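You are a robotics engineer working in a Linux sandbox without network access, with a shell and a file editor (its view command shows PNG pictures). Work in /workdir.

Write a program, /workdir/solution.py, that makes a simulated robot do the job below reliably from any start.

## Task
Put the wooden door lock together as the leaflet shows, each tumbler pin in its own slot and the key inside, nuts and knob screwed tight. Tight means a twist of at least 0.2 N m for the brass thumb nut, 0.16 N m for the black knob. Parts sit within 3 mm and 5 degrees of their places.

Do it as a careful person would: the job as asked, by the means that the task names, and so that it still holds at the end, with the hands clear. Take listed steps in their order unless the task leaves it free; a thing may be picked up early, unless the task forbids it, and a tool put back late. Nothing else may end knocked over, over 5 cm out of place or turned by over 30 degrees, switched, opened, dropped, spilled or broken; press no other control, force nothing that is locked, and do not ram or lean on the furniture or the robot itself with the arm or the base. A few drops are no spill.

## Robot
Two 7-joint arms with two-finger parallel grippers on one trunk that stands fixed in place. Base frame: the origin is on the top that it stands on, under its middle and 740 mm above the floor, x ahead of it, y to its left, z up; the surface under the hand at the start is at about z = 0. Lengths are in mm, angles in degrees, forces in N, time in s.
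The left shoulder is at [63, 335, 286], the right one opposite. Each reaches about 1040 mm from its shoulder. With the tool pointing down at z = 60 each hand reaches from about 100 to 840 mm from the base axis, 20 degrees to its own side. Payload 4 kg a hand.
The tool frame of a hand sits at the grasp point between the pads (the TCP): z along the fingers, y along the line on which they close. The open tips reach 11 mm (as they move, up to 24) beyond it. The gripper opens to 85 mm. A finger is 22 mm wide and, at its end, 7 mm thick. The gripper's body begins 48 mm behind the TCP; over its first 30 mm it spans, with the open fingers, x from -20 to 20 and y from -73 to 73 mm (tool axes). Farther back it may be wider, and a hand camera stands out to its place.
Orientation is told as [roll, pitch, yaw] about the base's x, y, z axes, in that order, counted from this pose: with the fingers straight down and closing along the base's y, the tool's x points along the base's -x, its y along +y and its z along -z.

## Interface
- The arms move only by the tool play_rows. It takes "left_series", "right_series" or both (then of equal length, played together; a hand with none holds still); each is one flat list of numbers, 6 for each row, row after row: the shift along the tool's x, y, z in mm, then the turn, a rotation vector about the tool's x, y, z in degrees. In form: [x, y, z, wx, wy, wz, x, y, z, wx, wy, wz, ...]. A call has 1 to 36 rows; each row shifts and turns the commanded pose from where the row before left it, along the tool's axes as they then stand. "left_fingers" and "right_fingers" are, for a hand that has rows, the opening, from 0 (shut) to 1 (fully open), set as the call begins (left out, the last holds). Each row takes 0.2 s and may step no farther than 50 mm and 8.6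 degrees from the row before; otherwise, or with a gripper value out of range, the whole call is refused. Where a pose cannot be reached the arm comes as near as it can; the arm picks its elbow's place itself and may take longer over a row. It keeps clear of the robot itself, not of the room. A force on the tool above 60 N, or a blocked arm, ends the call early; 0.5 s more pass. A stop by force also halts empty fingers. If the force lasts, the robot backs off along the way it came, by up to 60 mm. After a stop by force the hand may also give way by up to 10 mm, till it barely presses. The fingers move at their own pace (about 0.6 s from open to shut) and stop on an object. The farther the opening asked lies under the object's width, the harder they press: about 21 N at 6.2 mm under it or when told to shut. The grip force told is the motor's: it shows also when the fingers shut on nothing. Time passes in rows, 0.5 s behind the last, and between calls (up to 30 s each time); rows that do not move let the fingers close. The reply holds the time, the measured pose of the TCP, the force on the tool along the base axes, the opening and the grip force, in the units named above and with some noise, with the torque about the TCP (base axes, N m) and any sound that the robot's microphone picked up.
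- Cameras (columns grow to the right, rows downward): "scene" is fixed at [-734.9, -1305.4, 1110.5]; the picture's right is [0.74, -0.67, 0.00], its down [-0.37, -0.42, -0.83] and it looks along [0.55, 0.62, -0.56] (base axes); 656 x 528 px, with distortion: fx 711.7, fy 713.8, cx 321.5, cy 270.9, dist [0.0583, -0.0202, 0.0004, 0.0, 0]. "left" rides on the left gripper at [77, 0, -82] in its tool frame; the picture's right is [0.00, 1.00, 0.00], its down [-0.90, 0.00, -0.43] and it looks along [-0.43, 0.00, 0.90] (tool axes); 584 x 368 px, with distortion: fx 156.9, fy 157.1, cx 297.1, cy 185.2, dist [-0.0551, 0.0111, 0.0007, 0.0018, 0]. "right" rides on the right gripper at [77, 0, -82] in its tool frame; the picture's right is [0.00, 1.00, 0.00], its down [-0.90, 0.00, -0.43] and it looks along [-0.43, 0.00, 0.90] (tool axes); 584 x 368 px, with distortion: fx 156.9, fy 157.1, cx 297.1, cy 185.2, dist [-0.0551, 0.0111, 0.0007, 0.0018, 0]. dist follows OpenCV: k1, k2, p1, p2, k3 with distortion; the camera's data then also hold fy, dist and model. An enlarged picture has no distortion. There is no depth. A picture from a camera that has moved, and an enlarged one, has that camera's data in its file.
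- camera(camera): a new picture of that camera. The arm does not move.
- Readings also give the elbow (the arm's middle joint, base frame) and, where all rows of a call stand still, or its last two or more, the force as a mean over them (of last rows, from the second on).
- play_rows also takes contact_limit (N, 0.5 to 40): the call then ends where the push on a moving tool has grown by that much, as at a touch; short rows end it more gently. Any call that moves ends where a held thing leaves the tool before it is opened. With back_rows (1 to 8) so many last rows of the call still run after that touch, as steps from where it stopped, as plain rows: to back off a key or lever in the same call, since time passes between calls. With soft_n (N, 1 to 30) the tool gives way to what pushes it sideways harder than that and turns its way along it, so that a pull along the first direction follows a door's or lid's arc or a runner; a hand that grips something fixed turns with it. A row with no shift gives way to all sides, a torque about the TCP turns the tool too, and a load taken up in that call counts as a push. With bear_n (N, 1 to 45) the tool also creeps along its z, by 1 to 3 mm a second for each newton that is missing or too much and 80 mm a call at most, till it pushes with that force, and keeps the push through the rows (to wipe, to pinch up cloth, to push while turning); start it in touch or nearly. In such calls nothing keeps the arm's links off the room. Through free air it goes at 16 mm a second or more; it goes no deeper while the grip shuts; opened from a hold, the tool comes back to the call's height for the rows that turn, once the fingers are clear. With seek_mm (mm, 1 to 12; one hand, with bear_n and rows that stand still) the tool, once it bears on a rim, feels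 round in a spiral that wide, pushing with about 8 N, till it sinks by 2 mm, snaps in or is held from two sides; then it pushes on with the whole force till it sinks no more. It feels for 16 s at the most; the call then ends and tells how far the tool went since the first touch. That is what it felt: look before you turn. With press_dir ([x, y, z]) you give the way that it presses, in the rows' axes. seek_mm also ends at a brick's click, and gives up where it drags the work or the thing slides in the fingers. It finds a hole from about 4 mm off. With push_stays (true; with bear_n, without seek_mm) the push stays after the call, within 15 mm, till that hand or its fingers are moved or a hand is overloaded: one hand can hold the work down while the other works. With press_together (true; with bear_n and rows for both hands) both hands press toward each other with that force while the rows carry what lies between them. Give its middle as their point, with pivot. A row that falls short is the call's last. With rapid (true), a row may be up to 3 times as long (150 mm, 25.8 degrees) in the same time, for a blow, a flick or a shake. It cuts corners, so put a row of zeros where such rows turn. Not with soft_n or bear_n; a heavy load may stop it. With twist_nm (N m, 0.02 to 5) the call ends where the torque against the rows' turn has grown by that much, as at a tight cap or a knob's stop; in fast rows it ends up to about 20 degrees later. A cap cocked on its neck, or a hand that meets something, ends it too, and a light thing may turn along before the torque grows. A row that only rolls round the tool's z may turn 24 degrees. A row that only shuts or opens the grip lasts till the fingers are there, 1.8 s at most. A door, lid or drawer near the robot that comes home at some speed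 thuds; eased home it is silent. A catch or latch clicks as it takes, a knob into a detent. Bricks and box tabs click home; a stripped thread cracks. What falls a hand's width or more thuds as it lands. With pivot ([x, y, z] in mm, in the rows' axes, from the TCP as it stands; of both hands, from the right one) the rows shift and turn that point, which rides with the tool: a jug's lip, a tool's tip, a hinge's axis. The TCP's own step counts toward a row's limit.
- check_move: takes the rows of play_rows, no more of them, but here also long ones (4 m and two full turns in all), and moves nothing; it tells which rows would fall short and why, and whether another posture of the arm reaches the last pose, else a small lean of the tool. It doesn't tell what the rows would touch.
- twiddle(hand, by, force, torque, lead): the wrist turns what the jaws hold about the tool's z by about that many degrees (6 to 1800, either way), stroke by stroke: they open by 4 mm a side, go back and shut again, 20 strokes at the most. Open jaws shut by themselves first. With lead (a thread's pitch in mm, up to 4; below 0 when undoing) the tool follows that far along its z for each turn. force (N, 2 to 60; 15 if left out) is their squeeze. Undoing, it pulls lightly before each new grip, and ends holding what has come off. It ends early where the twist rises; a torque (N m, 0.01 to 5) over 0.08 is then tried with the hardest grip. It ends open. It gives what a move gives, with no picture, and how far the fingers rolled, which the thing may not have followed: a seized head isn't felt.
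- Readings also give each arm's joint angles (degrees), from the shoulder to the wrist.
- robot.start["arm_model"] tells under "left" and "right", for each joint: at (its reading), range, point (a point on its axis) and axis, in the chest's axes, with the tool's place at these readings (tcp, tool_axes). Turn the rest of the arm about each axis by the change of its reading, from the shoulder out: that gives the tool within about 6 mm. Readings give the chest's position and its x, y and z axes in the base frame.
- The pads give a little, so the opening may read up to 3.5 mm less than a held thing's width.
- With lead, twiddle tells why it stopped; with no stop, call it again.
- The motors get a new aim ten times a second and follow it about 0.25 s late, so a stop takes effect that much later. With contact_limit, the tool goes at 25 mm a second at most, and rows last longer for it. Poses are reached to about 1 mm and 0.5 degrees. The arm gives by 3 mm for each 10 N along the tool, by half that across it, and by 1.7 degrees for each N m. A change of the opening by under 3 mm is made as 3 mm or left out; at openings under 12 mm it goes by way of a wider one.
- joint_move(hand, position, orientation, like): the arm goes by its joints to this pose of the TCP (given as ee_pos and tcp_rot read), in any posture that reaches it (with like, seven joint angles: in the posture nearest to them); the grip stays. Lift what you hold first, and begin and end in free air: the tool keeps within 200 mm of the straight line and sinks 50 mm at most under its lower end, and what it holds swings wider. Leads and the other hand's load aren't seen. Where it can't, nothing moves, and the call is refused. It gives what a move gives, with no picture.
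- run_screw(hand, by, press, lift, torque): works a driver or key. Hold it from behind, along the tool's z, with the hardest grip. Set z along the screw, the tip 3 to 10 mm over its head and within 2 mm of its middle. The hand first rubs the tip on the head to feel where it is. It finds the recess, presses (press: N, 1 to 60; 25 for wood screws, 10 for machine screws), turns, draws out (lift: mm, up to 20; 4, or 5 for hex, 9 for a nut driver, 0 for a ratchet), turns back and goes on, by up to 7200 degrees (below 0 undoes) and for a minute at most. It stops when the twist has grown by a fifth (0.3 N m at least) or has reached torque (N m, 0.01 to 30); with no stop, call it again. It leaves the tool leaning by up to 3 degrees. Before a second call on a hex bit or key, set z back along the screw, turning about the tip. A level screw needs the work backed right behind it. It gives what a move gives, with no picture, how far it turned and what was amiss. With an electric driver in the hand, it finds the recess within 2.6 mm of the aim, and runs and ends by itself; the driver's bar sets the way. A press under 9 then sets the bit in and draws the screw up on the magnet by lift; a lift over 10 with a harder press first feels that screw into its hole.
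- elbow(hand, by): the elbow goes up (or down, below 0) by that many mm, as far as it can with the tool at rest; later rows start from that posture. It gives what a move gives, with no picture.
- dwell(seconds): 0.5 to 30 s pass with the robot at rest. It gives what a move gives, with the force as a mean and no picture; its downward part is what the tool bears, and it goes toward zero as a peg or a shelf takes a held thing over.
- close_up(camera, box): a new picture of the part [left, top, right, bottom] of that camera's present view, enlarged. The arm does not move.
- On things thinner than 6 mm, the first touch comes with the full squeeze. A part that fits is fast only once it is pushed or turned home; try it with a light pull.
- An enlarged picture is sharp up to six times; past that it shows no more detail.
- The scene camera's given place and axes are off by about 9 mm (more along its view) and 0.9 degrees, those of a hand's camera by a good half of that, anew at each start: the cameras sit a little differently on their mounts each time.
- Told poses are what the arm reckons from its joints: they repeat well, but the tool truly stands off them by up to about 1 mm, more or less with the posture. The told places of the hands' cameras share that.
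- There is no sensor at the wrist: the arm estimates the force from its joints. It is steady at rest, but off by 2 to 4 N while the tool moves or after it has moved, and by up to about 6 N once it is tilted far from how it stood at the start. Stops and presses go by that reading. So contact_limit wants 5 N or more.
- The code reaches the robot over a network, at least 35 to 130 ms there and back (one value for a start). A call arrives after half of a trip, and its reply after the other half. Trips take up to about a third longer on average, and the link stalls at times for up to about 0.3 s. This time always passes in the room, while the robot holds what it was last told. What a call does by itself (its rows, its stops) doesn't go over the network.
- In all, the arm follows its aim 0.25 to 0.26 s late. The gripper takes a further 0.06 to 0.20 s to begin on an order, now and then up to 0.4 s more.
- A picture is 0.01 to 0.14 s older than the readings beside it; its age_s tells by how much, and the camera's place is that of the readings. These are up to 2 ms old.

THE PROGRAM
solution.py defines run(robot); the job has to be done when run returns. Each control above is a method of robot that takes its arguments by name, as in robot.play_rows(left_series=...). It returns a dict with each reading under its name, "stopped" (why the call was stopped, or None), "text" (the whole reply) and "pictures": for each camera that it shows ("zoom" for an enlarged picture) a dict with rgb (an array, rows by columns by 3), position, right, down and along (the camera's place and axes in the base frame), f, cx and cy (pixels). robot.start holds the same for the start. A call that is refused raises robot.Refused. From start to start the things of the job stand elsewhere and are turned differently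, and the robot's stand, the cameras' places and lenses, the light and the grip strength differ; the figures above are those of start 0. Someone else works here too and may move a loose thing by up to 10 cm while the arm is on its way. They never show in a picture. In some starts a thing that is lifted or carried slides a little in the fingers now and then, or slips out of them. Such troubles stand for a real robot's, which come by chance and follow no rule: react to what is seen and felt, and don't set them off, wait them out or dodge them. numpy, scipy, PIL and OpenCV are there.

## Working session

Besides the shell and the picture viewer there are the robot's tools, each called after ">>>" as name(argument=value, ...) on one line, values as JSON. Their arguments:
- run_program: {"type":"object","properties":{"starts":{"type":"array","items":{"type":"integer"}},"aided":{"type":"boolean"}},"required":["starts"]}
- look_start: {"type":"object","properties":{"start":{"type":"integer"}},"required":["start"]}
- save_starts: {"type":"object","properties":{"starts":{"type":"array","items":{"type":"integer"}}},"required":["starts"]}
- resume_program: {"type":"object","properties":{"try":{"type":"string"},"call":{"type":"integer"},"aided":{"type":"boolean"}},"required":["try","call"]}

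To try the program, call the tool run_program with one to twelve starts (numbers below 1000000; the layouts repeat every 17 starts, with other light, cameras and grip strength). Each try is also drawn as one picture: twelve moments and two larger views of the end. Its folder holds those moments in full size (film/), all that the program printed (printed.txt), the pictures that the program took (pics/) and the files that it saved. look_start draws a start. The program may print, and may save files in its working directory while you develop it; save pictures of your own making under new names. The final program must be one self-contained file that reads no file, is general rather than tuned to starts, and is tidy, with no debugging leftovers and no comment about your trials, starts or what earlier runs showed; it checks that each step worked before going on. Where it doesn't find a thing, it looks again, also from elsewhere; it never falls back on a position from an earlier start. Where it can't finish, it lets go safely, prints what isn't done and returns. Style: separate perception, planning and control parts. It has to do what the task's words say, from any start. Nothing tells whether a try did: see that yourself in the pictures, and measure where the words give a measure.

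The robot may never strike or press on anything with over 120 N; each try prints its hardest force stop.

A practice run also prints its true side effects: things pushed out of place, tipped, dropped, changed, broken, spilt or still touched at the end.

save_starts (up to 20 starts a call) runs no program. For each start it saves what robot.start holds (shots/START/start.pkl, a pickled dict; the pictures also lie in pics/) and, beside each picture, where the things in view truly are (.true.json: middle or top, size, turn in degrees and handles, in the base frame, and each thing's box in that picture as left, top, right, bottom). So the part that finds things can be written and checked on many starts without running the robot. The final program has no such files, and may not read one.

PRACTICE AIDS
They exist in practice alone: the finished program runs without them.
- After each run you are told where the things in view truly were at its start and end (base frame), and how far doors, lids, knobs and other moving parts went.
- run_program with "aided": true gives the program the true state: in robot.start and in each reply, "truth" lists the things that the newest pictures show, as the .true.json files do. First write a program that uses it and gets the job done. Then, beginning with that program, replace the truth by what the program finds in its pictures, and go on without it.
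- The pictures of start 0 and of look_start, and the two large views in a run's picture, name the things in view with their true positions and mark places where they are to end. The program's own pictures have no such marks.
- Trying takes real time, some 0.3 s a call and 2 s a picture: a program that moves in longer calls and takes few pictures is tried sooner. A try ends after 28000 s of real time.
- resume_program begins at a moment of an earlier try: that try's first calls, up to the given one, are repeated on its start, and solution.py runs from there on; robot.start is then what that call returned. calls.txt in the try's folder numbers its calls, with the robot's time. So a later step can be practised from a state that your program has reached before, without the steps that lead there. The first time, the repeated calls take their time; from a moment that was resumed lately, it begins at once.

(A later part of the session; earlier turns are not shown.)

```bash
cd /workdir; sed -n 215,396p src/a_models.py; cat src/d_control.py
```

```text
    def aspects(self):
        """Directions all round the body, and for each the starts and ends of dashes along the edges seen from there.

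        Edges that run as few others do get more dashes."""
        sides, dashes = all_round(300), []
        for side in sides:
            points, directions = self.edges_from(self.middle + 260 * side)
            shares = np.cumsum((np.abs(directions @ side) < 0.9) / norm(directions @ directions.T, axis=1))
            chosen = np.searchsorted(shares / shares[-1], (np.arange(72) + 0.5) / 72)
            dashes.append((np.r_[points[chosen], (points + directions)[chosen]] - self.middle).T)
        return np.float32(sides.T), np.float32(dashes)


STUDS = [(88.2 * i, 59.15 * j) for i, j in ((-1, 1), (1, -1), (1, 1), (-1, -1))]
LOCK = Shape(
    boxes=[(-150, 150, -95, 95, 0, 15), (-105, 105, -75, 75, 15, 23.2),
           (-72.2, 72.2, -75, -45.7, 23.2, 31.3), (-72.2, 72.2, 62.75, 75, 23.2, 49),
           (72.2, 105, -75, -45.7, 23.2, 49), (-105, -72.2, -75, -45.7, 23.2, 49),
           (72.2, 105, -14.3, 75, 23.2, 49), (-105, -72.2, 40.3, 75, 23.2, 49),
           (-105, -72.2, -14.3, -7.2, 23.2, 49), (-105, -72.2, -7.2, 40.3, 23.2, 35.5)]
    + [(max(x - 7.33, -72.2) if x > -60 else -72.2, x + 7.33 if x < 60 else 72.2, -14.3, 62.75, 23.2, 31.3)
       for x in range(-60, 61, 30)],
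    drums=[(x, y, 2.9, 49, 72.5) for x, y in STUDS],
    holes=[(135.7 * i, 80.3 * j, 3.9, 15) for i in (1, -1) for j in (1, -1)], step=4.0)
PLATE, CASE = Shape(LOCK.boxes[:1]), Shape(LOCK.boxes[1:])
BAR_STUD = (130.0, 0.0)
BAR = Shape(
    boxes=[(-150, 150, -15, 5, 0, 23.4), (-150, -68.6, 5, 15, 0, 23.4), (38.6, 150, 5, 15, 0, 23.4)]
    + [(x - 6.4, x + 6.4, 5, 15, 0, 23.4) for x in (-45, -15, 15)],
    drums=[(*BAR_STUD, 2.5, 23.4, 35.3)], step=4.0)
HEADS = {"red": 14, "cream": 26, "black": 8, "yellow": 20}
PINS = {colour: Shape(boxes=[(-7, 7, -38, y, 0, 11.8), (-7, 7, y, 38, 0, 24)], step=2.5)
        for colour, y in HEADS.items()}
KEY = Shape(
    boxes=[(-119.5, -74.8, -25.9, 8, 0, 11.2), (-74.8, 119.5, -17.7, 0, 0, 11.2)]
    + [(30 * i - 2.0, 30 * i + 9.6, 0, y, 0, 11.2) for i, y in enumerate(HEADS.values())])
BOARD = Shape(boxes=[(-105, 105, -75, 75, 0, 12), (-50, 50, -13, 13, 12, 29)],
              holes=[(x, y, 4.25, 12) for x, y in STUDS], step=4.0)
NUT = Shape(drums=[(0, 0, 8, 0, 5), (0, 0, 12.75, 5, 14)], holes=[(0, 0, 3.15, 0), (0, 0, 3.15, 14)], step=2.0)
KNOB = Shape(drums=[(0, 0, 9.9, 0, 16.3), (0, 0, 14, 16.3, 28), (0, 0, 10, 28, 32)], holes=[(0, 0, 2.7, 0)], step=2.0)

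# A grip on an upright part: where the fingers go, the headings of their closing line, the width
# there, and the height of their tips.
Grip = namedtuple("Grip", "x y yaws width floor")
# A grip for a part that lies any way up: its closing line, its width, and points of the faces it takes.
Pinch = namedtuple("Pinch", "axis width face")
# A kind of part. `turns` leave it looking the same, and `rests` are the ways it can lie, upright first.
# `landings` are the ways to set it down, the best first; from an unsteady one it falls into the nearest rest.
# Its tint is how it differs from the bench in log brightness, red over green and green over blue:
# the usual values and how far they stray.
Kind = namedtuple("Kind", "name shape grips turns tint rests landings pinches")
# A part's place in the lock's frame, the height at which its underside enters, its thread if it has
# one, and its step in the leaflet.
Seat = namedtuple("Seat", "kind pose rim thread step")
# A thread's pitch, and the twist in N m from which it counts as tight.
Thread = namedtuple("Thread", "pitch twist")

ROUND = tuple(range(0, 360, 15))
UPRIGHT = np.eye(4)


def rests_of(shape, *rolls):
    """The poses of a shape on the bench: upright, and rolled over in these ways."""
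    return [UPRIGHT] + [shift(*-carry(roll, shape.core).mean(0)[:2], -carry(roll, shape.skin)[:, 2].min()) @ roll
                        for roll in rolls]


def pinch(axis, x, y, z):
    """The pinch along an axis on the block between these bounds."""
    bounds = np.array([x, y, z], float)
    face = [[(low + high) / 2] if along else spaced(low + 1, high - 1, 2) for (low, high), along in zip(bounds, axis)]
    return Pinch(axis, np.ptp(axis @ bounds), grid(*face))


def board_kind(tint):
    pinches = [pinch(Y, (x - 8, x + 8), (-13, 13), (14, 29)) for x in (0, 25, -25)]
    return Kind("front board", BOARD, [Grip(0, 0, (0,), 26, 14.5)], (0, 180), tint, [UPRIGHT], [UPRIGHT], pinches)


def bar_kind(tint):
    on_stud_and_end = spin(Y, -2.4) @ spin(X, 180)
    pinches = [pinch(Y, (x - 6, x + 6), (-15, 15), (0, 23.4)) for x in (15, -15, -45, 50)]
    pinches += [pinch(Z, (x - 6, x + 6), (-15, 15), (0, 23.4)) for x in (15, -15, -45, 50)]
    return Kind("bar", BAR, [Grip(x, 0, (0, 180), 30, 11.5) for x in (15, -15)], (0,), tint,
                rests_of(BAR, spin(X, 90), spin(X, -90), on_stud_and_end),
                rests_of(BAR, *(spin(X, roll) for roll in (35, -35, 90, -90, 122, -122, 180))), pinches)


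def key_kind(tint):
    blocks = [((-110, -94), (-25.9, 8)), ((-30, -14), (-17.7, 0)), ((-60, -44), (-17.7, 0))]
    pinches = [pinch(axis, x, y, (0, 11.2)) for axis in (Y, Z) for x, y in blocks]
    grips = [Grip(-102, -9, (0, 180), 34, 2.5), Grip(-22, -8.85, (0, 180), 17.7, 2.5)]
    landings = rests_of(KEY, spin(X, 42), spin(X, -42), spin(Y, 33), spin(X, 180))
    return Kind("key", KEY, grips, (0,), tint, rests_of(KEY, spin(X, 180)), landings, pinches)


def pin_kind(colour, tint):
    shape, head = PINS[colour], HEADS[colour]
    grips = [Grip(0, min(32, head / 2 + 19), (90, 270), 14, 16), Grip(0, -15, (90, 270), 14, 2.5),
             Grip(0, 0, (0, 180), 76, 2.5)]
    on_head = spin(Y, 180) @ spin(X, -np.degrees(np.arctan2(12.2, 38 + head)))
    rests = rests_of(shape, spin(Y, 90), spin(Y, -90), on_head)
    blocks = [((-15, -3), (0, 11.8)), ((26, 38), (0, 24)), ((-38, -26), (0, 11.8))]
    pinches = [pinch(Y, (-7, 7), (-38, 38), (0, 11.8))]
    pinches += [pinch(axis, (-7, 7), y, z) for y, z in blocks for axis in (X, Z)]
    landings = rests[:3] + rests_of(shape, spin(X, 40), spin(X, -40), on_head)[1:]
    return Kind(f"{colour} pin", shape, grips, (0,), tint, rests, landings, pinches)


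def round_kind(name, shape, floor, tint):
    *_, radius, low, high = shape.drums[shape.drums[:, 2].argmax()]
    rests = rests_of(shape, spin(Y, 90), spin(Y, 180))
    pinches = [Pinch(Y, 2 * radius, grid([0], [0], spaced(low, high, 0.5))),
               pinch(Z, (-7, 7), (-7, 7), (0, shape.high[2]))]
    return Kind(name, shape, [Grip(0, 0, (0,), 2 * radius, floor)], ROUND, tint, rests, rests, pinches)


KINDS = {kind.name: kind for kind in (
    board_kind(((0.33, 0.21, 0.17), (0.35, 0.1, 0.12))),
    bar_kind(((-0.06, 0.19, 0.01), (0.35, 0.12, 0.16))),
    key_kind(((0.64, 0.03, 0.15), (0.45, 0.12, 0.14))),
    pin_kind("yellow", ((0.6, 0.07, 0.6), (0.45, 0.17, 0.33))),
    pin_kind("red", ((-0.18, 0.54, 0.0), (0.5, 0.26, 0.2))),
    pin_kind("cream", ((0.75, -0.05, 0.04), (0.45, 0.14, 0.16))),
    pin_kind("black", ((-0.25, -0.04, -0.13), (0.55, 0.1, 0.14))),
    round_kind("nut", NUT, 2.5, ((0.5, 0.0, 0.55), (0.8, 0.24, 0.6))),
    round_kind("knob", KNOB, 14.0, ((-0.2, -0.04, -0.13), (0.5, 0.1, 0.15))))}
SEATS = [Seat(KINDS["bar"], shift(15, -30, 23.2), 49, None, 2),
         *(Seat(KINDS[f"{colour} pin"], shift(30 * i - 45, 14.6, 23.2), 47, None, 3) for i, colour in enumerate(HEADS)),
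         Seat(KINDS["key"], shift(-49, 12.3, 35.5), 49, None, 4),
         Seat(KINDS["front board"], shift(0, 0, 49), 72.5, None, 5),
         *(Seat(KINDS["nut"], shift(x, y, 61), 72.5, Thread(1.0, 0.2), 6) for x, y in STUDS),
         Seat(KINDS["knob"], shift(145, -30, 46.6), 58.5, Thread(1.0, 0.16), 7)]
STEPS = {seat.kind.name: seat.step for seat in SEATS}

SHEET = Shape(boxes=[(-210, 210, 2, 297, -1.5, 0)], step=6.0)
LEAFLET = Shape(boxes=[(-212, 212, 0, 299, -150, 1)])
LEAFLET_LEAN = spin(X, 62)
LEAFLET_DEPTH = 205.0
# Two corners of the bench that the lock's base is fixed to, in the lock's frame. Beyond the first is the floor.
BENCH_RIM, BENCH_REAR = np.array([-660.0, -390.0]), np.array([470.0, 430.0])
TRUNK = [(Shape(boxes=[(-112, 78, -33, 33, 85, 120)],
                drums=[(15, 0, 48, 0, 90), (60, 330, 50, 0, 335), (60, -330, 50, 0, 335)]), np.eye(4)),
         (Shape(drums=[(0, 0, 22, 0, 900)]), shift(10, 0, 110) @ spin(Y, -15.5))]
CAMERA_CASE = Shape(boxes=[(45, 103, -25, 25, -125, -74)])


def finger_reach(opening):
    """How far the fingertips stand beyond the tool's point at this opening."""
    return float(np.interp(opening, (14, 30, 45, 60, 85), (24.0, 23.6, 21.9, 18.9, 11.1)))


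class Part:
    """One part of the kit, with its pose if that is known, its seat if it is in one, and where it was last sought."""

    def __init__(self, kind):
        self.kind = kind
        self.pose = self.seat = self.lost_at = None


@functools.lru_cache(maxsize=None)
def hand_shape(opening):
    """Fingers, knuckles, body and camera of a hand, in the tool's frame."""
    gap, tip = opening / 2, finger_reach(opening)
    finger = [(11, gap, gap + 7.2, tip - 38, tip), (11, gap, gap + 12, tip - 38, tip - 6),
              (11, gap, gap + 13.8, tip - 38, tip - 10), (14, gap + 2, gap + 22, tip - 50, tip - 33),
              (18, min(gap, 24), gap / 2 + 44, -56, tip - 46), (20, 8, gap / 3 + 60, -85, -52)]
    boxes = [(-half, half, *sorted((side * y0, side * y1)), z0, z1)
             for half, y0, y1, z0, z1 in finger for side in (1, -1)]
    boxes += [(-30, 30, -42, 42, -90, -56), (-55, 45, -45, 45, -175, -80), (45, 88, -46, 46, -178, -148)]
    return Shape(boxes=boxes, step=2.0)


@functools.lru_cache(maxsize=None)
def hand_outline(opening):
    """The hand with a margin round it, within which its own edges could be taken for a part's."""
    boxes = hand_shape(opening).boxes.copy()
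    inner = np.abs(boxes[:, 1]).argmin(1)
    for box, side in zip(boxes[:10], inner):
        box[1, side] = np.sign(box[1].sum()) * min(abs(box[1, side]), opening / 2)
    return Shape(boxes=boxes + (-1.6, 1.6))


# ======================================================================================
# Control
# ======================================================================================

class Setback(Exception):
    """A step went wrong in a way that another try may mend."""


class Refusal(Setback):
    """The robot didn't take an order, and nothing has moved."""


def pose_from_reading(position, angles):
    pose = shift(*position)
    pose[:3, :3] = Rotation.from_euler("xyz", angles, degrees=True).as_matrix() @ TOOL_DOWN[:3, :3]
    return pose


class Link:
    """The robot's controls, with its newest readings."""

    def __init__(self, robot):
        self.robot, self.readings = robot, dict(robot.start)

    def call(self, control, **arguments):
        try:
            reply = getattr(self.robot, control)(**arguments)
        except self.robot.Refused as reason:
            raise Refusal(f"{control} was refused: {reason}") from reason
        self.readings.update(reply)
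        heard(control, reply)  #DBG
        return reply


class Arm:
    """Moves one arm and its fingers, and takes its pictures.

    Rows count from the pose last commanded, which `aim` keeps; `tool` is the measured pose."""

    def __init__(self, link, side):
        self.link, self.side = link, side
        self.kinematics = Kinematics(link.readings, side)
        self.camera = Camera(link.robot.start["pictures"][side], self.tool)
        self.aim = self.tool

    def reading(self, name):
        return self.link.readings[f"{self.side}_{name}"]

    @property
    def tool(self):
        return pose_from_reading(self.reading("ee_pos"), self.reading("tcp_rot"))

    @property
    def joints(self):
        return np.array(self.reading("joint angles"), float)

    @property
    def opening(self):
        return float(np.clip(self.reading("grip_width"), 0, 85))

    def picture(self, points=None):
        """The full view, or a close-up of the points."""
        if points is None:
            data = self.link.call("camera", camera=self.side)["pictures"][self.side]
        else:
            box = self.camera.box_around(self.tool, points)
            data = self.link.call("close_up", camera=self.side, box=box)["pictures"]["zoom"]
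        return Picture(data, self.camera, place_of(self.tool), self.opening)

    def swing_to(self, joints, tool=None):
        """Go by the joints to a posture. Tells whether the robot took the order."""
        tool = self.kinematics.forward(joints) if tool is None else tool
        angles = Rotation.from_matrix((tool @ TOOL_DOWN)[:3, :3]).as_euler("xyz", degrees=True)
        try:
            reply = self.link.call("joint_move", hand=self.side, position=place_of(tool).tolist(),
                                   orientation=angles.tolist(), like=joints.tolist())
        except Refusal:
            note("  REFUSED", self.joints, joints, sys.exc_info()[1])  #DBG
            return False
        self.aim = self.tool if reply["stopped"] else tool
        if reply["stopped"]:
            raise Setback(f"the {self.side} arm was stopped: {reply['stopped']}")
        return True

    def play(self, poses, opening=None, **limits):
        """Pass through the poses, a row for each. Gives the reason of a stop, or None."""
        if opening is not None:
            limits[f"{self.side}_fingers"] = float(np.clip(opening / 85, 0, 1))
        for first in range(0, len(poses), 36):
            chunk = [self.aim] + poses[first:first + 36]
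            rows = [to_twist(inv(a) @ b) for a, b in zip(chunk, chunk[1:])]
            reply = self.link.call("play_rows", **{f"{self.side}_series": np.round(rows, 4).ravel().tolist()}, **limits)
            self.aim = chunk[-1]
            if reply["stopped"] or limits.get("twist_nm"): note("  play", self.side, reply["stopped"], self.reading("wrist_force"), self.reading("ft_torque"), self.opening)  #DBG
            if reply["stopped"]:
                self.aim = self.tool
                if "on the row's line" in reply["stopped"]:
                    line = np.concatenate([between(a, b, 0.1, 0.1) for a, b in zip(chunk, chunk[1:])])
                    self.aim = line[norm(line[:, :3, 3] - place_of(self.tool), axis=1).argmin()]
                return reply["stopped"]
        return None

    def move(self, target, step=40.0):
        """Go straight to a pose through free air, and settle there. An arm stretched far is given time."""
        for _ in range(4):
            stopped = self.play(between(self.aim, target, step) + [target])
            if not stopped:
                return
            if "blocked" not in stopped or self.kinematics.stretch(self.tool) < FAR_STRETCH:
                break
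        raise Setback(f"the {self.side} arm was stopped: {stopped}")

    def home_in(self, target):
        """Like move, but by the readings, should the commanded pose have been lost track of."""
        self.move(target)
        if norm(place_of(self.tool) - place_of(target)) > 1.3:
            note("  home_in", show(inv(target) @ self.tool))  #DBG
            self.aim = self.tool
            self.move(target)

    def feel(self, target, step=5.0, force=6.0):
        """Go slowly towards a pose. Tells whether something was in the way."""
        stopped = self.play(between(self.aim, target, step) + [target], contact_limit=force)
        if stopped and "left the tool" in stopped:
            raise Setback(f"the {self.side} hand has lost what it held")
        return bool(stopped)

    def seek(self, width=3.0, force=8.0):
        """Bear down on a rim and feel round till what is held sinks in."""
        reply = self.link.call("play_rows", **{f"{self.side}_series": [0.0] * 12}, bear_n=force, seek_mm=width,
                               press_dir=(-self.aim[2, :3]).tolist())
        note("  seek", reply["stopped"], show(shift(*place_of(self.tool) - place_of(self.aim))), self.reading("wrist_force"), [l for l in reply["text"].split("\n") if ":" not in l[:22] or "seek" in l][:3])  #DBG
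        self.aim = self.tool

    def set_fingers(self, opening):
        self.play([self.aim], opening)

    def open_wide(self):
        if self.opening < 80:
            self.set_fingers(85)

    def holds(self, width):
        return -5.0 < self.opening - width < 2.0

    def turn(self, point, angle, sink=0.0, **limits):
        """Turn clockwise about the upright through a point, sinking meanwhile.

        Gives how far the tool turned, and the reason of a stop or None."""
        start = self.aim
        if lean(start) < 0.05 and norm(place_of(start)[:2] - point[:2]) < 0.05:
            shares = spaced(0, 1, 23.9 / abs(angle))[1:]
            stopped = self.play([start @ shift(0, 0, sink * k) @ spin(Z, angle * k) for k in shares], **limits)
        else:
            shares = spaced(0, 1, 8.5 / abs(angle))[1:]
            stopped = self.play([lifted(about(point, -angle * k) @ start, -sink * k) for k in shares], **limits)
        return angle / 2 + wrap(heading(start @ inv(self.tool)) - angle / 2), stopped

    def twist_about(self, point):
        """The twist in N m that the tool feels against a clockwise turn about the upright through a point."""
        lever = (place_of(self.tool) - point) / 1000
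        return self.reading("ft_torque")[2] + np.cross(lever, self.reading("wrist_force"))[2]


class Screwing:
    """Turns a held part down its stud in strokes, till it is measured to be tight.

    Each move leaves the torque reading off by about half of a tight part's twist. So a stop by torque
    is only a hint, and the twist is gauged over many short moves, and several times running.
    `point` is the part's seat, `height` how far it is reckoned to be above it, and `angle` how far
    the hand is turned clockwise from the middle of its sweep."""

    STOP, STANDING, SAFETY = 0.26, 0.11, 1.25
    GAUGE_STEPS, GAUGE_STEP, PEAK_STEPS = 12, 4.0, 4

    def __init__(self, arm, transfer, point, height):
        self.arm, self.transfer, self.point, self.height = arm, transfer, point, height
        self.thread, (self.back, self.forth) = transfer.seat.thread, transfer.put.sweep
        self.midway = shift(*point) @ spin(Z, heading(transfer.put.pose)) @ transfer.put.hold
        self.angle = 0.0

    def carry_out(self):
        """Gives the twist that the part bears in the end."""
        twists = []
        while len(twists) < 6 and (len(twists) < 3 or np.mean(twists) < self.SAFETY * self.thread.twist):
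            if self.height < -3 * self.thread.pitch:
                raise Setback(f"the {self.transfer.part.kind.name} turns without getting tight")
            if twists or self.stroke() or self.height < 0:
                twist = self.gauge()
                twists = [] if twist is None else twists + [twist]
            if not twists:
                self.regrip()
        return float(np.mean(twists))

    def stroke(self):
        """Turn to the end of the sweep. Tells whether the hand was stopped on the way."""
        sink = np.clip(self.height, 0, self.thread.pitch * (self.forth - self.angle) / 360)
        turned, stopped = self.arm.turn(self.point, self.forth - self.angle, sink, twist_nm=self.STOP)
        self.angle += turned
        self.height -= self.thread.pitch * turned / 360
        note("stroke", round(turned), bool(stopped), self.height)  #DBG
        return bool(stopped)

    def go_back(self):
        """Let go, and return to the start of the sweep."""
        arm = self.arm
        arm.set_fingers(self.transfer.put.opening)
        arm.home_in(lifted(about(self.point, -self.angle) @ self.midway, max(self.height, 0)))
        arm.turn(self.point, -self.back - self.angle)
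        self.angle = -self.back

    def regrip(self):
        self.go_back()
        self.arm.set_fingers(0)
        if not self.arm.holds(self.transfer.width):
            raise Setback(f"the {self.transfer.part.kind.name} is off its stud")

    def felt(self):
        """The twists that the hand feels as it turns on in short steps."""
        twists = []
        for _ in range(self.GAUGE_STEPS):
            self.angle += self.arm.turn(self.point, self.GAUGE_STEP)[0]
            twists.append(self.arm.twist_about(self.point))
        note("   felt %.3f sd %.3f" % (np.mean(twists), np.std(twists)), np.array(twists), self.arm.reading("gripper_force"), lean(self.arm.aim))  #DBG
        return np.array(twists)

    def idle(self):
        """What the hand feels in such steps with the fingers open."""
        twists = []
        for _ in range(2):
            self.go_back()
            twists.append(self.felt())
        return np.mean(twists)

    def gauge(self):
        """The twist that the part bears without turning, or None if it turns on.

        On a tight part the fingers slip from facet to facet. The twist peaks as they climb a corner."""
        idle = self.idle
        self.regrip()
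        twists = self.felt() - idle
        peak = np.convolve(twists, np.ones(self.PEAK_STEPS), "valid").max() / self.PEAK_STEPS
        note("GAUGE %.3f" % twists.mean(), self.transfer.part.kind.name, self.height, true_yaw(self), "peak %.3f" % peak)  #DBG
        if twists.mean() > self.STANDING:
            return peak
        self.height -= self.thread.pitch * self.GAUGE_STEPS * self.GAUGE_STEP / 360
        return None


def between(start, end, step, turn=8.0):
    """Poses along the straight way from start, which is left out, to end."""
    twist = to_twist(inv(start) @ end)
    count = int(max(1, np.ceil(norm(twist[:3]) / step), np.ceil(norm(twist[3:]) / turn)))
    return [start @ from_twist(twist * (i + 1) / count) for i in range(count)]
```

```bash
cd /workdir; cat src/c_planning.py
```

```text
# ======================================================================================
# Planning
# ======================================================================================

TOOL_DOWN = spin(Y, 180)
CAMERA_PLACE = np.array([77.0, 0.0, -82.0])
SIGHT_LINE = np.array([-0.17, 0.0, 0.985])
TILTS = (0, 12, -12, 25, -25, 35, 45, 55, 63)
HOVER = 65.0
LAST_STRETCH = 36.0
CLEAR_OF_STUDS = 92.0
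TALLEST_PART = 35.0
FAR_STRETCH = 685.0
TIP_OFFSETS = grid(np.arange(-14.0, 15, 2), [0], np.arange(-6.0, 15))

# A way for a hand to get at a part: the part's pose, the tool's pose on it, how far the fingers open,
# the height and posture from which the tool comes down, and how far it can turn the part to each side.
Access = namedtuple("Access", "cost pose hold opening rise posture sweep")
# A move of a part by one hand, to its seat or, if that is None, to another place on the bench.
# With no `put`, the part is only turned where it lies.
Transfer = namedtuple("Transfer", "cost side part width pick put seat")


@dataclass(eq=False)
class Grasp:
    """A hand, its tool's pose in a part's frame, and the part's width between the fingers."""
    side: str
    hold: np.ndarray
    width: float
    cost: float


class Kinematics:
    """One arm's joints: where they put the tool and the links, and which angles reach a pose."""

    UPPER_ARM, FOREARM, HAND = 420.8, 314.3, 309.5
    LIMITS = np.array([170, 122, 170, 143, 170, 113, 166])
    LINK_RADIUS = 46.0

    def __init__(self, start, side):
        model, chest = start["arm_model"][side], shift(*start["chest position"])
        chest[:3, :3] = np.transpose(start["chest axes"])
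        self.sign = 1 if side == "left" else -1
        self.rest = np.array(model["at"], float)
        self.pivots = carry(chest, model["point"])
        self.axes = np.array(model["axis"]) @ chest[:3, :3].T
        self.axes /= norm(self.axes, axis=1, keepdims=True)
        self.tool = chest @ shift(*model["tcp"])
        self.tool[:3, :3] = Rotation.from_matrix(chest[:3, :3] @ np.transpose(model["tool_axes"])).as_matrix()
        self.shoulder = carry(chest, (60.0, 330.0 * self.sign, 0.0))

    def chain(self, joints):
        """The tool's pose, and each joint's pivot and axis."""
        pose, pivots, axes = np.eye(4), [], []
        for pivot, axis, angle in zip(self.pivots, self.axes, joints - self.rest):
            pivots.append(carry(pose, pivot))
            axes.append(pose[:3, :3] @ axis)
            step = spin(axis, angle)
            step[:3, 3] = pivot - step[:3, :3] @ pivot
            pose = pose @ step
        return pose @ self.tool, np.array(pivots), np.array(axes)

    def forward(self, joints):
        return self.chain(joints)[0]

    def body(self, joints):
        """Points along the middle of the arm from the shoulder on; the last three are in the hand."""
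        tool, pivots, _ = self.chain(joints)
        knots = [self.shoulder, pivots[3], carry(tool, -self.HAND * Z), carry(tool, -175 * Z)]
        links = [np.linspace(a, b, n + 1)[1:] for a, b, n in zip(knots, knots[1:], (9, 7, 3))]
        return np.concatenate(links + [carry(tool, [(0, 0, -100), (70, 0, -120), (0, 0, -30)])])

    def follow(self, joints, tool):
        """The joints after the least change that brings the tool to a nearby pose."""
        for _ in range(2):
            now, pivots, axes = self.chain(joints)
            error = np.r_[place_of(tool) - place_of(now), to_twist(tool @ inv(now))[3:]]
            slopes = np.r_[np.radians(np.cross(axes, place_of(now) - pivots)).T, axes.T]
            joints = joints + slopes.T @ np.linalg.solve(slopes @ slopes.T + 1e-4 * np.eye(6), error)
        return joints

    def stretch(self, tool):
        return norm(carry(tool, -self.HAND * Z) - self.shoulder)

    def reaches(self, tool):
        return 258 < self.stretch(tool) < 724

    def overreach(self, tool):
        """The level shift towards the shoulder that would ease a stretched arm."""
        way = (self.shoulder - carry(tool, -self.HAND * Z)) * (1, 1, 0)
        return way / norm(way) * max(0.0, self.stretch(tool) - FAR_STRETCH)

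    def inverse(self, tool, swivel=0.0):
        """Joint angles with the elbow up, or swung aside by `swivel`. None if they are out of range."""
        if not self.reaches(tool):
            return None
        line, length = carry(tool, -self.HAND * Z) - self.shoulder, self.stretch(tool)
        way = line / length
        up = spin(way, swivel)[:3, :3] @ (Z - way * way[2]) / np.hypot(*way[:2])
        along = (self.UPPER_ARM ** 2 - self.FOREARM ** 2 + length ** 2) / (2 * length)
        elbow = along * way + np.sqrt(self.UPPER_ARM ** 2 - along ** 2) * up
        ahead = 1 if elbow[:2] @ line[:2] >= 0 else -1
        q1 = np.degrees(np.arctan2(ahead * elbow[1], ahead * elbow[0]))
        q2 = ahead * np.degrees(np.arccos(elbow[2] / self.UPPER_ARM))
        frame = (spin(Z, q1) @ spin(Y, q2))[:3, :3]
        forearm = frame.T @ (line - elbow) / self.FOREARM
        q3, q4 = np.degrees([np.arctan2(forearm[1], forearm[0]), np.arccos(forearm[2])])
        wrist = (frame @ (spin(Z, q3) @ spin(Y, q4))[:3, :3]).T @ tool[:3, :3] * (-1, -1, 1)
        q5, q6, q7 = np.degrees([np.arctan2(wrist[1, 2], wrist[0, 2]), np.arccos(np.clip(wrist[2, 2], -1, 1)),
                                 np.arctan2(wrist[2, 1], -wrist[2, 0])])
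        if abs(q5) > 120:
            q5, q6, q7 = wrap(q5 + 180), -q6, wrap(q7 + 180)
        joints = np.array([-self.sign * q1, q2, self.sign * q3, q4, self.sign * q5, q6, self.sign * q7])
        return joints if (np.abs(joints) < self.LIMITS).all() else None

    def raised(self, joints, height):
        """The arm tipped up at the shoulder, so that its wrist rises by about that much."""
        angle = min(np.degrees(height / self.stretch(self.forward(joints))), 45.0)
        return np.clip(joints + angle * np.array([0, -1, 0, 0, 0, 1, 0]), -self.LIMITS, self.LIMITS)


@functools.lru_cache(maxsize=None)
def hand_skin(opening):
    return np.r_[hand_shape(opening).skin, CAMERA_CASE.skin]


def clearance(points, obstacles, cap=40.0, floor=0.0):
    """The least distance from the points to the floor and the (shape, pose) obstacles, up to `cap`."""
    least = min(cap, points[:, 2].min() - floor)
    low, high = points.min(0) - cap, points.max(0) + cap
    for shape, pose in obstacles:
        corners = carry(pose, shape.corners)
        if (corners.min(0) < high).all() and (corners.max(0) > low).all():
            local = carry(inv(pose), points)
            near = ((local > shape.low - max(least, 0)) & (local < shape.high + max(least, 0))).all(1)
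            if near.any():
                least = min(least, shape.distance(local[near]).min())
    return least


def is_near(kind, pose, shape, at):
    """Whether a shape stands so close to a part that it may be in the fingers' way."""
    return clearance(carry(pose, kind.shape.skin), [(shape, at)], floor=-np.inf) < 40


class Room:
    """What an arm has to keep clear of: things that stand about, the trunk and the other arm.

    `misses` are the tool's poses for grips that went wrong; none is tried a third time."""

    def __init__(self, kinematics, things, other_arm, misses):
        self.kinematics, self.things, self.other_arm, self.misses = kinematics, things, other_arm, misses

    def hand_clearance(self, tool, opening, load=None, floor=0.0):
        """How free the hand is, and the points of its load, given in the tool's frame."""
        points = hand_skin(round(opening))
        return clearance(carry(tool, points if load is None else np.r_[points, load]), self.things + TRUNK, floor=floor)

    def arm_clearance(self, joints):
        body, radius = self.kinematics.body(joints), self.kinematics.LINK_RADIUS
        apart = norm(body[:, None] - self.other_arm, axis=2).min() - 2 * radius - 50
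        return min(apart, min(clearance(body[:-3], self.things, 90), clearance(body[4:-3], TRUNK, 90)) - radius)

    def gap_for_fingers(self, tool, opening, things):
        """Like hand_clearance, but for narrow places, where thin things count too."""
        hand, back = hand_shape(round(opening)), inv(tool)
        near = [carry(back @ pose, shape.skin) for shape, pose in things
                if shape.radius < 300 and shape.distance(carry(inv(pose), [place_of(tool)]))[0] < 110]
        gap = clearance(carry(tool, hand_skin(round(opening))), things + TRUNK, 12)
        return min([gap] + [hand.distance(points[norm(points, axis=1) < 120]).min(initial=gap) for points in near])

    def way_up(self, tool, rise, opening, load=None):
        """The pose to which the hand rises by up to so much. A stretched arm is drawn in as far as there is room."""
        def gaps(step):
            return np.array([self.hand_clearance(shift(*k * step) @ tool, opening, load) for k in spaced(0, 1, 0.125)])

        while rise > 15 and clearance(carry(lifted(tool, rise), hand_skin(round(opening))), TRUNK) < 5:
            rise -= 5
        inward, needed = self.kinematics.overreach(lifted(tool, rise)), np.minimum(gaps(rise * Z), 12) - 0.3
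        share = next(share for share in (1, 0.6, 0.3, 0) if (gaps(rise * Z + share * inward) > needed).all())
        return shift(*rise * Z + share * inward) @ tool

    def within_limits(self, joints, tool):
        return (self.kinematics.reaches(tool) and (np.abs(joints) < self.kinematics.LIMITS).all()
                and self.arm_clearance(joints) > 12)

    def access(self, kind, grasp, pose, rise, extras, turning=False):
        """How the hand comes down to hold a part at this pose, or None if it can't."""
        tool, hover = pose @ grasp.hold, above(pose @ grasp.hold, rise)
        posture = self.posture(hover) if self.kinematics.reaches(tool) else None
        if posture is None or sum(alike(tool, miss, 6, 8) for miss in self.misses) > 1:
            return None
        low = self.kinematics.follow(self.kinematics.follow(posture, lifted(tool, rise / 2)), tool)
        if not self.within_limits(low, tool) or self.hand_clearance(hover, min(grasp.width + extras[0], 85)) < 8:
            return None
        things = self.things + [(kind.shape, pose)]
        for extra in extras:
            opening = min(grasp.width + extra, 85)
            gap = min(self.gap_for_fingers(above(tool, up), opening, things) for up in (0, 12, 30))
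            from_trunk = clearance(carry(tool, hand_skin(round(opening))), TRUNK[:1], 12)
            if gap > min(1.9, extra / 2 - 0.4) and from_trunk > 1.9:
                break
        else:
            return None
        stretch = self.kinematics.stretch(tool)
        strain = max(0, stretch - FAR_STRETCH, 290 - stretch) / 8 + max(0, abs(low[6]) - 120) / 15
        cost = (extras[0] - extra) / 4 + strain
        sweep = None
        if turning:
            sweep = [self.sweep(low, tool, place_of(pose), opening, way) for way in (1, -1)]
            if min(sweep) < 24:
                return None
            cost += 4000 / sum(sweep)
        return Access(cost + grasp.cost, pose, grasp.hold, opening, rise, posture, sweep)

    def sweep(self, joints, tool, point, opening, way):
        """How far the tool can turn about the upright through a point, anticlockwise for way = 1."""
        for angle in range(12, 121, 12):
            turned = about(point, way * angle) @ tool
            joints = self.kinematics.follow(joints, turned)
            if not self.within_limits(joints, turned) or self.hand_clearance(turned, opening) < 1.9:
                return angle - 12
        return angle

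    def posture(self, tool):
        """Joint angles that put the tool there with the arm's links clear, or None."""
        if self.kinematics.reaches(tool):
            for swivel in (0, 12, -12, 25, -25, 40, -40):
                joints = self.kinematics.inverse(tool, swivel)
                if joints is not None and self.arm_clearance(joints) > 15:
                    return joints
        return None

    def parking(self, keep_from):
        """A high posture close to the shoulder, as far from the given points as the room allows."""
        def worth(joints):
            gap = norm(keep_from[:, :2] - self.kinematics.forward(joints)[:2, 3], axis=1).min()
            return min(self.arm_clearance(joints), 25) * 100 + min(gap, 320) - 0.3 * abs(joints[0])

        return max((np.array([-outward, -5, 0, 95, 0, 90, 0.0]) for outward in (-15, 0, 20, 40, 60, 80)), key=worth)

    def viewpoints(self, target, distance, joints_now, dislike, aside):
        """Postures from which the camera has the target in clear view, as (cost, posture).

        `dislike` tells what a posture and the camera's place in it cost besides."""
        outward = np.cross(target - self.kinematics.shoulder, Z)
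        found, patch = [], target + grid([-30, 0, 30], [-30, 0, 30], [10])
        for slant in (0, 20, -15, 35, 50):
            for yaw in range(0, 360, 30):
                tool = spin(outward / norm(outward), slant) @ spin(Z, yaw) @ TOOL_DOWN
                tool[:3, 3] = target - tool[:3, :3] @ (distance * SIGHT_LINE + CAMERA_PLACE + aside * Y)
                joints = self.posture(tool)
                if joints is not None and self.hand_clearance(tool, 85) > 30:
                    eye = carry(tool, CAMERA_PLACE)
                    hidden = np.any([shape.hides(carry(inv(pose), eye), carry(inv(pose), patch))
                                     for shape, pose in self.things + TRUNK if shape.radius > 200], 0).mean()
                    effort = abs(slant) / 4 + np.abs(joints - joints_now).max() / 20
                    found.append((effort + 30 * hidden + dislike(joints, eye), joints))
            if slant != 0 and any(cost < 12 for cost, _ in found):
                break
        return found


class Router:
    """Finds ways between two postures that keep an arm, its hand and the hand's load clear of a room."""

    MARGIN = 15.0
    SCATTER = np.array([30, 25, 20, 25, 20, 25, 60])

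    def __init__(self, room, start, goal, opening, load=None):
        self.room, self.start, self.goal, self.opening, self.load = room, start, goal, opening, load
        self.ceiling = max(room.kinematics.forward(end)[2, 3] for end in (start, goal)) + (600 if load is None else 330)
        self.ends = [(end, min(self.gap(end), self.MARGIN) - 1) for end in (start, goal)]

    def gap(self, joints):
        room, tool = self.room, self.room.kinematics.forward(joints)
        return min(room.arm_clearance(joints), room.hand_clearance(tool, self.opening, self.load, TALLEST_PART),
                   self.ceiling - tool[2, 3])

    def is_clear(self, joints):
        """Near an end of the way that is in a narrow place, less than the usual margin will do."""
        narrow = min(gap + 0.25 * np.abs(joints - end).max() for end, gap in self.ends)
        return self.gap(joints) > min(self.MARGIN, narrow)

    def advance(self, a, b):
        """The farthest posture to which the arm gets on the straight way from a to b."""
        path = np.linspace(a, b, int(np.abs((b - a) * (1, 1, 1, 1, 0.6, 0.6, 0.3)).max() / 2) + 2)[1:]
        return [a, *itertools.takewhile(self.is_clear, path)][-1]

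    def joins(self, a, b):
        return self.is_clear((a + b) / 2) and np.allclose(self.advance(a, b), b)

    def ways(self):
        """Lists of postures that lead to the goal: plain ways first, then searched ones."""
        lift, start, goal = self.room.kinematics.raised, self.start, self.goal
        plain = [[goal]] + [[lift((start + goal) / 2, height), goal] for height in (50, 110)]
        for height in (60, 130, 220):
            up, down = lift(start, height), lift(goal, height)
            plain += [[up, goal], [down, goal], [up, down, goal]]
        plain = (way for way in plain if all(map(self.joins, [start] + way, way)))
        searched = (self.shortened(way)[1:] for _ in range(4) if (way := self.search()))
        for way in itertools.chain(plain, searched):
            yield [stop for a, b in zip([start] + way, way) for stop in self.divided(a, b)]

    def divided(self, a, b):
        """The stops from a to b, such that the tool neither strays nor sinks too far for one move by the joints."""
        places = np.array([place_of(self.room.kinematics.forward(joints)) for joints in np.linspace(a, b, 9)])
        chord = np.linspace(places[0], places[-1], 9)
        if norm(places - chord, axis=1).max() < 150 and places[:, 2].min() > chord[:, 2].min() - 35:
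            return [b]
        return self.divided(a, (a + b) / 2) + self.divided((a + b) / 2, b)

    def search(self):
        """Grow a tree of clear ways from each end till the two meet. None if they don't."""
        def grow(tree, target):
            branch = min(tree, key=lambda branch: norm((branch[-1] - target) / self.SCATTER))
            reached = self.advance(branch[-1], target)
            if reached is not branch[-1]:
                tree.append(branch + [reached])
                return tree[-1]
            return None

        trees, limits = ([[self.start]], [[self.goal]]), self.room.kinematics.LIMITS - 2
        for turn in range(300):
            mine, other = trees[turn % 2], trees[1 - turn % 2]
            near = mine[RANDOM.integers(len(mine))][-1]
            target = near + RANDOM.normal(size=7) * self.SCATTER * RANDOM.uniform(0.1, 1)
            branch = grow(mine, np.clip(target, -limits, limits))
            meeting = branch and grow(other, branch[-1])
            if meeting and np.allclose(meeting[-1], branch[-1]):
                return (branch + meeting[-2::-1])[::1 - 2 * (turn % 2)]
        return None

    def shortened(self, way):
        """The way without the postures that can be skipped."""
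        if len(way) < 3:
            return way
        onward = next((i for i in range(len(way) - 1, 1, -1) if self.joins(way[0], way[i])), 1)
        return way[:1] + self.shortened(way[onward:])


def about(point, angle):
    """A turn about the upright through a point."""
    return shift(*point) @ spin(Z, angle) @ shift(*-np.asarray(point))


def above(tool, height):
    """An open hand's pose on its way to or from a hold. The last stretch runs along the faces that it takes."""
    way, near = Z - tool[2, 1] * tool[:3, 1], min(height, LAST_STRETCH)
    return shift(*near * way / norm(way) + (height - near) * Z) @ tool


def hold_pose(grip, yaw, tilt):
    """The tool's pose in a part's frame, leaning about the closing line with the camera's side up."""
    tip = finger_reach(grip.width)
    pads = spin(Z, yaw) @ TOOL_DOWN @ spin(Y, tilt) @ shift(0, 0, 5 - tip)
    return shift(grip.x, grip.y, grip.floor - carry(pads, [(11, 0, tip), (-11, 0, tip)])[:, 2].min()) @ pads


def rolling_holds(kind, pose, landing, things):
    """Ways to pinch a part as it lies among the things and to set it down as in `landing`.

    Each is (cost, the tool's pose in the part's frame, the width, how far the part falls when let go)."""
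    things = [(shape, inv(at) @ pose) for shape, at in things if is_near(kind, pose, shape, at)]
    ups, holds = np.array([pose[2, :3], landing[2, :3]]), []
    for (axis, width, face), sign, angle in itertools.product(kind.pinches, (1, -1), range(0, 360, 10)):
        ahead = carry(spin(axis, angle), np.roll(axis, 1))
        tips = shift(*face.mean(0))
        tips[:3, :3] = np.c_[np.cross(sign * axis, ahead), sign * axis, ahead]
        slants = np.degrees(np.arccos(np.clip(-ups @ ahead, -1, 1)))
        if slants[0] > 66 or slants[1] > 92:
            continue
        seen = carry(inv(tips), face) - TIP_OFFSETS[:, None]
        covered = ((np.abs(seen[..., 0]) < 10) & (seen[..., 2] < -1)).mean(1)
        narrow, wide = (hand_skin(round(min(width + extra, 85))) - finger_reach(width) * Z for extra in (4, 10))
        hand, fingers = np.r_[narrow, wide], narrow[narrow[:, 2] > -20]
        lowest = [carry(at, TIP_OFFSETS)[:, 2] + (hand @ at[2, :3]).min() for at in (pose @ tips, landing @ tips)]
        fall = np.maximum(2.3 - lowest[1], 0)
        costs = 20 * (1 - covered) + 2 * fall + norm(TIP_OFFSETS - 4 * Z, axis=1) / 20
        fitting = np.flatnonzero((lowest[0] > 2.3) & (covered > 0.14) & (fall < 7))
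        for shape, back in things:
            points = carry(back @ tips, (TIP_OFFSETS[fitting, None] + fingers).reshape(-1, 3))
            fitting = fitting[(shape.distance(points).reshape(-1, len(fingers)) > 1.8).all(1)]
        if len(fitting):
            best = fitting[costs[fitting].argmin()]
            hold = tips @ shift(*TIP_OFFSETS[best]) @ shift(0, 0, -finger_reach(width))
            lever = norm(face.mean(0) - kind.shape.middle)
            holds.append((costs[best] + slants.max() / 8 + lever / 15, hold, width, fall[best]))
    return holds


class Planner:
    """Chooses the hand and the grasp that bring a part to its seat, or first to a better place.

    `places` gives the poses on the bench at which the part could be set down in one of its landings."""

    OPEN_TO_TAKE, OPEN_TO_LEAVE = (20, 14, 9, 6, 4), (10, 6, 4)

    def __init__(self, rooms, joints, part, seat, lock, places):
        self.rooms, self.joints, self.part, self.kind, self.seat = rooms, joints, part, part.kind, seat
        self.goal = lock @ seat.pose
        self.places = functools.cache(lambda index: places(part, self.kind.landings[index]))
        self.grasps = [Grasp(side, hold_pose(grip, yaw, tilt), grip.width, abs(tilt) / 8)
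                       for tilt in TILTS for side in rooms for grip in self.kind.grips for yaw in grip.yaws]
        self.taking, self.seating = functools.cache(self.taking), functools.cache(self.seating)

    def best_access(self, grasp, pose, rise, extras, turning=False):
        """The best way for a grasp, among the turns that leave the part looking the same."""
        room, turned = self.rooms[grasp.side], []
        for turn in self.kind.turns if lean(pose) < 25 else (0,):
            joints = room.kinematics.inverse(pose @ spin(Z, turn) @ grasp.hold)
            if joints is not None:
                turned.append((abs(joints[6]) / 60, turn))
        options, out_of_sight = [], carry(inv(grasp.hold), self.kind.shape.middle)[0] < -20
        for effort, turn in sorted(turned):
            access = room.access(self.kind, grasp, pose @ spin(Z, turn), rise, extras, turning)
            if access:
                options.append(access._replace(cost=access.cost + effort + 2 * out_of_sight))
                if len(options) == (2 if turning else 4):
                    break
        return cheapest(options)

    def taking(self, grasp):
        upright = self.part.pose[2, 2] > 0.8
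        return self.best_access(grasp, self.part.pose, self.rise(), self.OPEN_TO_TAKE) if upright else None

    def seating(self, grasp):
        rise = CLEAR_OF_STUDS - self.goal[2, 3]
        return self.best_access(grasp, self.goal, rise, self.OPEN_TO_LEAVE, self.seat.thread is not None)

    def rise(self):
        """How far the part is lifted to come free."""
        bottom = carry(self.part.pose, self.kind.shape.skin)[:, 2].min()
        return HOVER if bottom < 5 else max(40.0, CLEAR_OF_STUDS - bottom)

    def transfer(self, grasp, pick, put, seat=None, onward=0.0):
        travel = np.abs(self.joints[grasp.side] - pick.posture).max() + np.abs(pick.posture - put.posture).max()
        cost = pick.cost + put.cost + travel / 60 + onward
        return Transfer(cost, grasp.side, self.part, grasp.width, pick, put, seat)

    def direct(self):
        """The best transfer straight to the seat, or None."""
        options = []
        for grasp in self.grasps:
            if all(2 * grasp.cost < option.cost for option in options) and self.taking(grasp) and self.seating(grasp):
                options.append(self.transfer(grasp, self.taking(grasp), self.seating(grasp), self.seat))
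        return cheapest(options)

    def resumed(self):
        """The best way to get at a part that is on its thread already, or None."""
        x, y, height = np.maximum(place_of(self.part.pose) - place_of(self.goal), (-np.inf, -np.inf, 0))
        for grasp in filter(self.seating, self.grasps):
            put = self.seating(grasp)
            pick = put._replace(pose=shift(x, y, height) @ put.pose, rise=put.rise - height)
            return self.transfer(grasp, pick, put, self.seat)
        return None

    def relay(self):
        """The best transfer to a place on the bench from which the seat is in reach, or None."""
        firsts = sorted(filter(self.taking, self.grasps), key=lambda grasp: self.taking(grasp).cost)[:6]
        lasts = sorted(filter(self.seating, [grasp for grasp in self.grasps if grasp.cost < 4]),
                       key=lambda grasp: self.seating(grasp).cost)[:3]
        options = []
        for last, first in itertools.product(lasts, firsts):
            for place in self.places(0):
                put = self.best_access(first, place, HOVER, self.OPEN_TO_LEAVE[:1])
                onward = put and self.best_access(last, place, HOVER, self.OPEN_TO_TAKE[:1])
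                if onward:
                    cost = onward.cost + self.seating(last).cost
                    options.append(self.transfer(first, self.taking(first), put, None, cost))
                    if len(options) == 4:
                        break
            if options:
                break
        return cheapest(options)

    def skewed(self):
        """A transfer whose fingers come at an angle to the part and turn it into line as they shut."""
        upright = on_bench(self.kind, self.part.pose) and self.part.pose[2, 2] > 0.8
        for skew, grasp in itertools.product((12, -12, 24, -24, 36, -36) if upright else (), self.grasps):
            centre = carry(self.part.pose @ grasp.hold, finger_reach(grasp.width) * Z)
            half, whole = (about(centre, share * skew) @ self.part.pose for share in (0.5, 1))
            swept = np.concatenate([carry(pose, self.kind.shape.skin) for pose in (half, whole)]) + 5 * Z
            pick = self.best_access(grasp, whole, HOVER, (85 - grasp.width,))
            if pick and self.seating(grasp) and clearance(swept, self.rooms[grasp.side].things) > 3:
                return Transfer(pick.cost, grasp.side, self.part, grasp.width, pick, None, None)
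        return None

    def righting(self):
        """A transfer that sets the part down on the bench, upright or else so that it can be rolled on from there."""
        for index in range(len(self.kind.landings)):
            for transfer in itertools.islice(self.setting_down(index), 80):
                pose = fallen(self.kind, transfer.put.pose)
                if index == 0 or any(any(self.rolling(pose, HOVER, better)) for better in self.kind.landings[:index]):
                    return transfer
        return None

    def setting_down(self, index):
        """The transfers that set the part down in one of its landings, the handier ones first."""
        picks = itertools.islice(self.rolling(self.part.pose, self.rise(), self.kind.landings[index]), 8)
        for grasp, pick, fall in sorted(picks, key=lambda option: option[1].cost):
            places = (lifted(place, fall) for place in self.places(index))
            puts = filter(None, (self.best_access(grasp, place, HOVER, self.OPEN_TO_LEAVE[:1]) for place in places))
            transfers = [self.transfer(grasp, pick, put) for put in itertools.islice(puts, 60)]
            yield from sorted(transfers, key=lambda transfer: transfer.cost)

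    def rolling(self, pose, rise, landing):
        """The grasps that take the part at a pose and suit a landing, each with its access and the part's fall."""
        things = next(iter(self.rooms.values())).things
        turns = range(0, 180, 30) if self.kind.turns == ROUND and lean(pose) < 25 else (0,)
        holds = {option[1].round(1).tobytes(): option for turn in turns
                 for option in rolling_holds(self.kind, pose @ spin(Z, turn), landing, things)}
        holds = sorted(holds.values(), key=lambda option: option[0])
        for (cost, hold, width, fall), side in itertools.product(holds, self.rooms):
            grasp = Grasp(side, hold, width, cost)
            if pick := self.best_access(grasp, pose, rise, self.OPEN_TO_TAKE):
                yield grasp, pick, fall


def cheapest(options):
    return min(filter(None, options), key=lambda option: option.cost, default=None)
```

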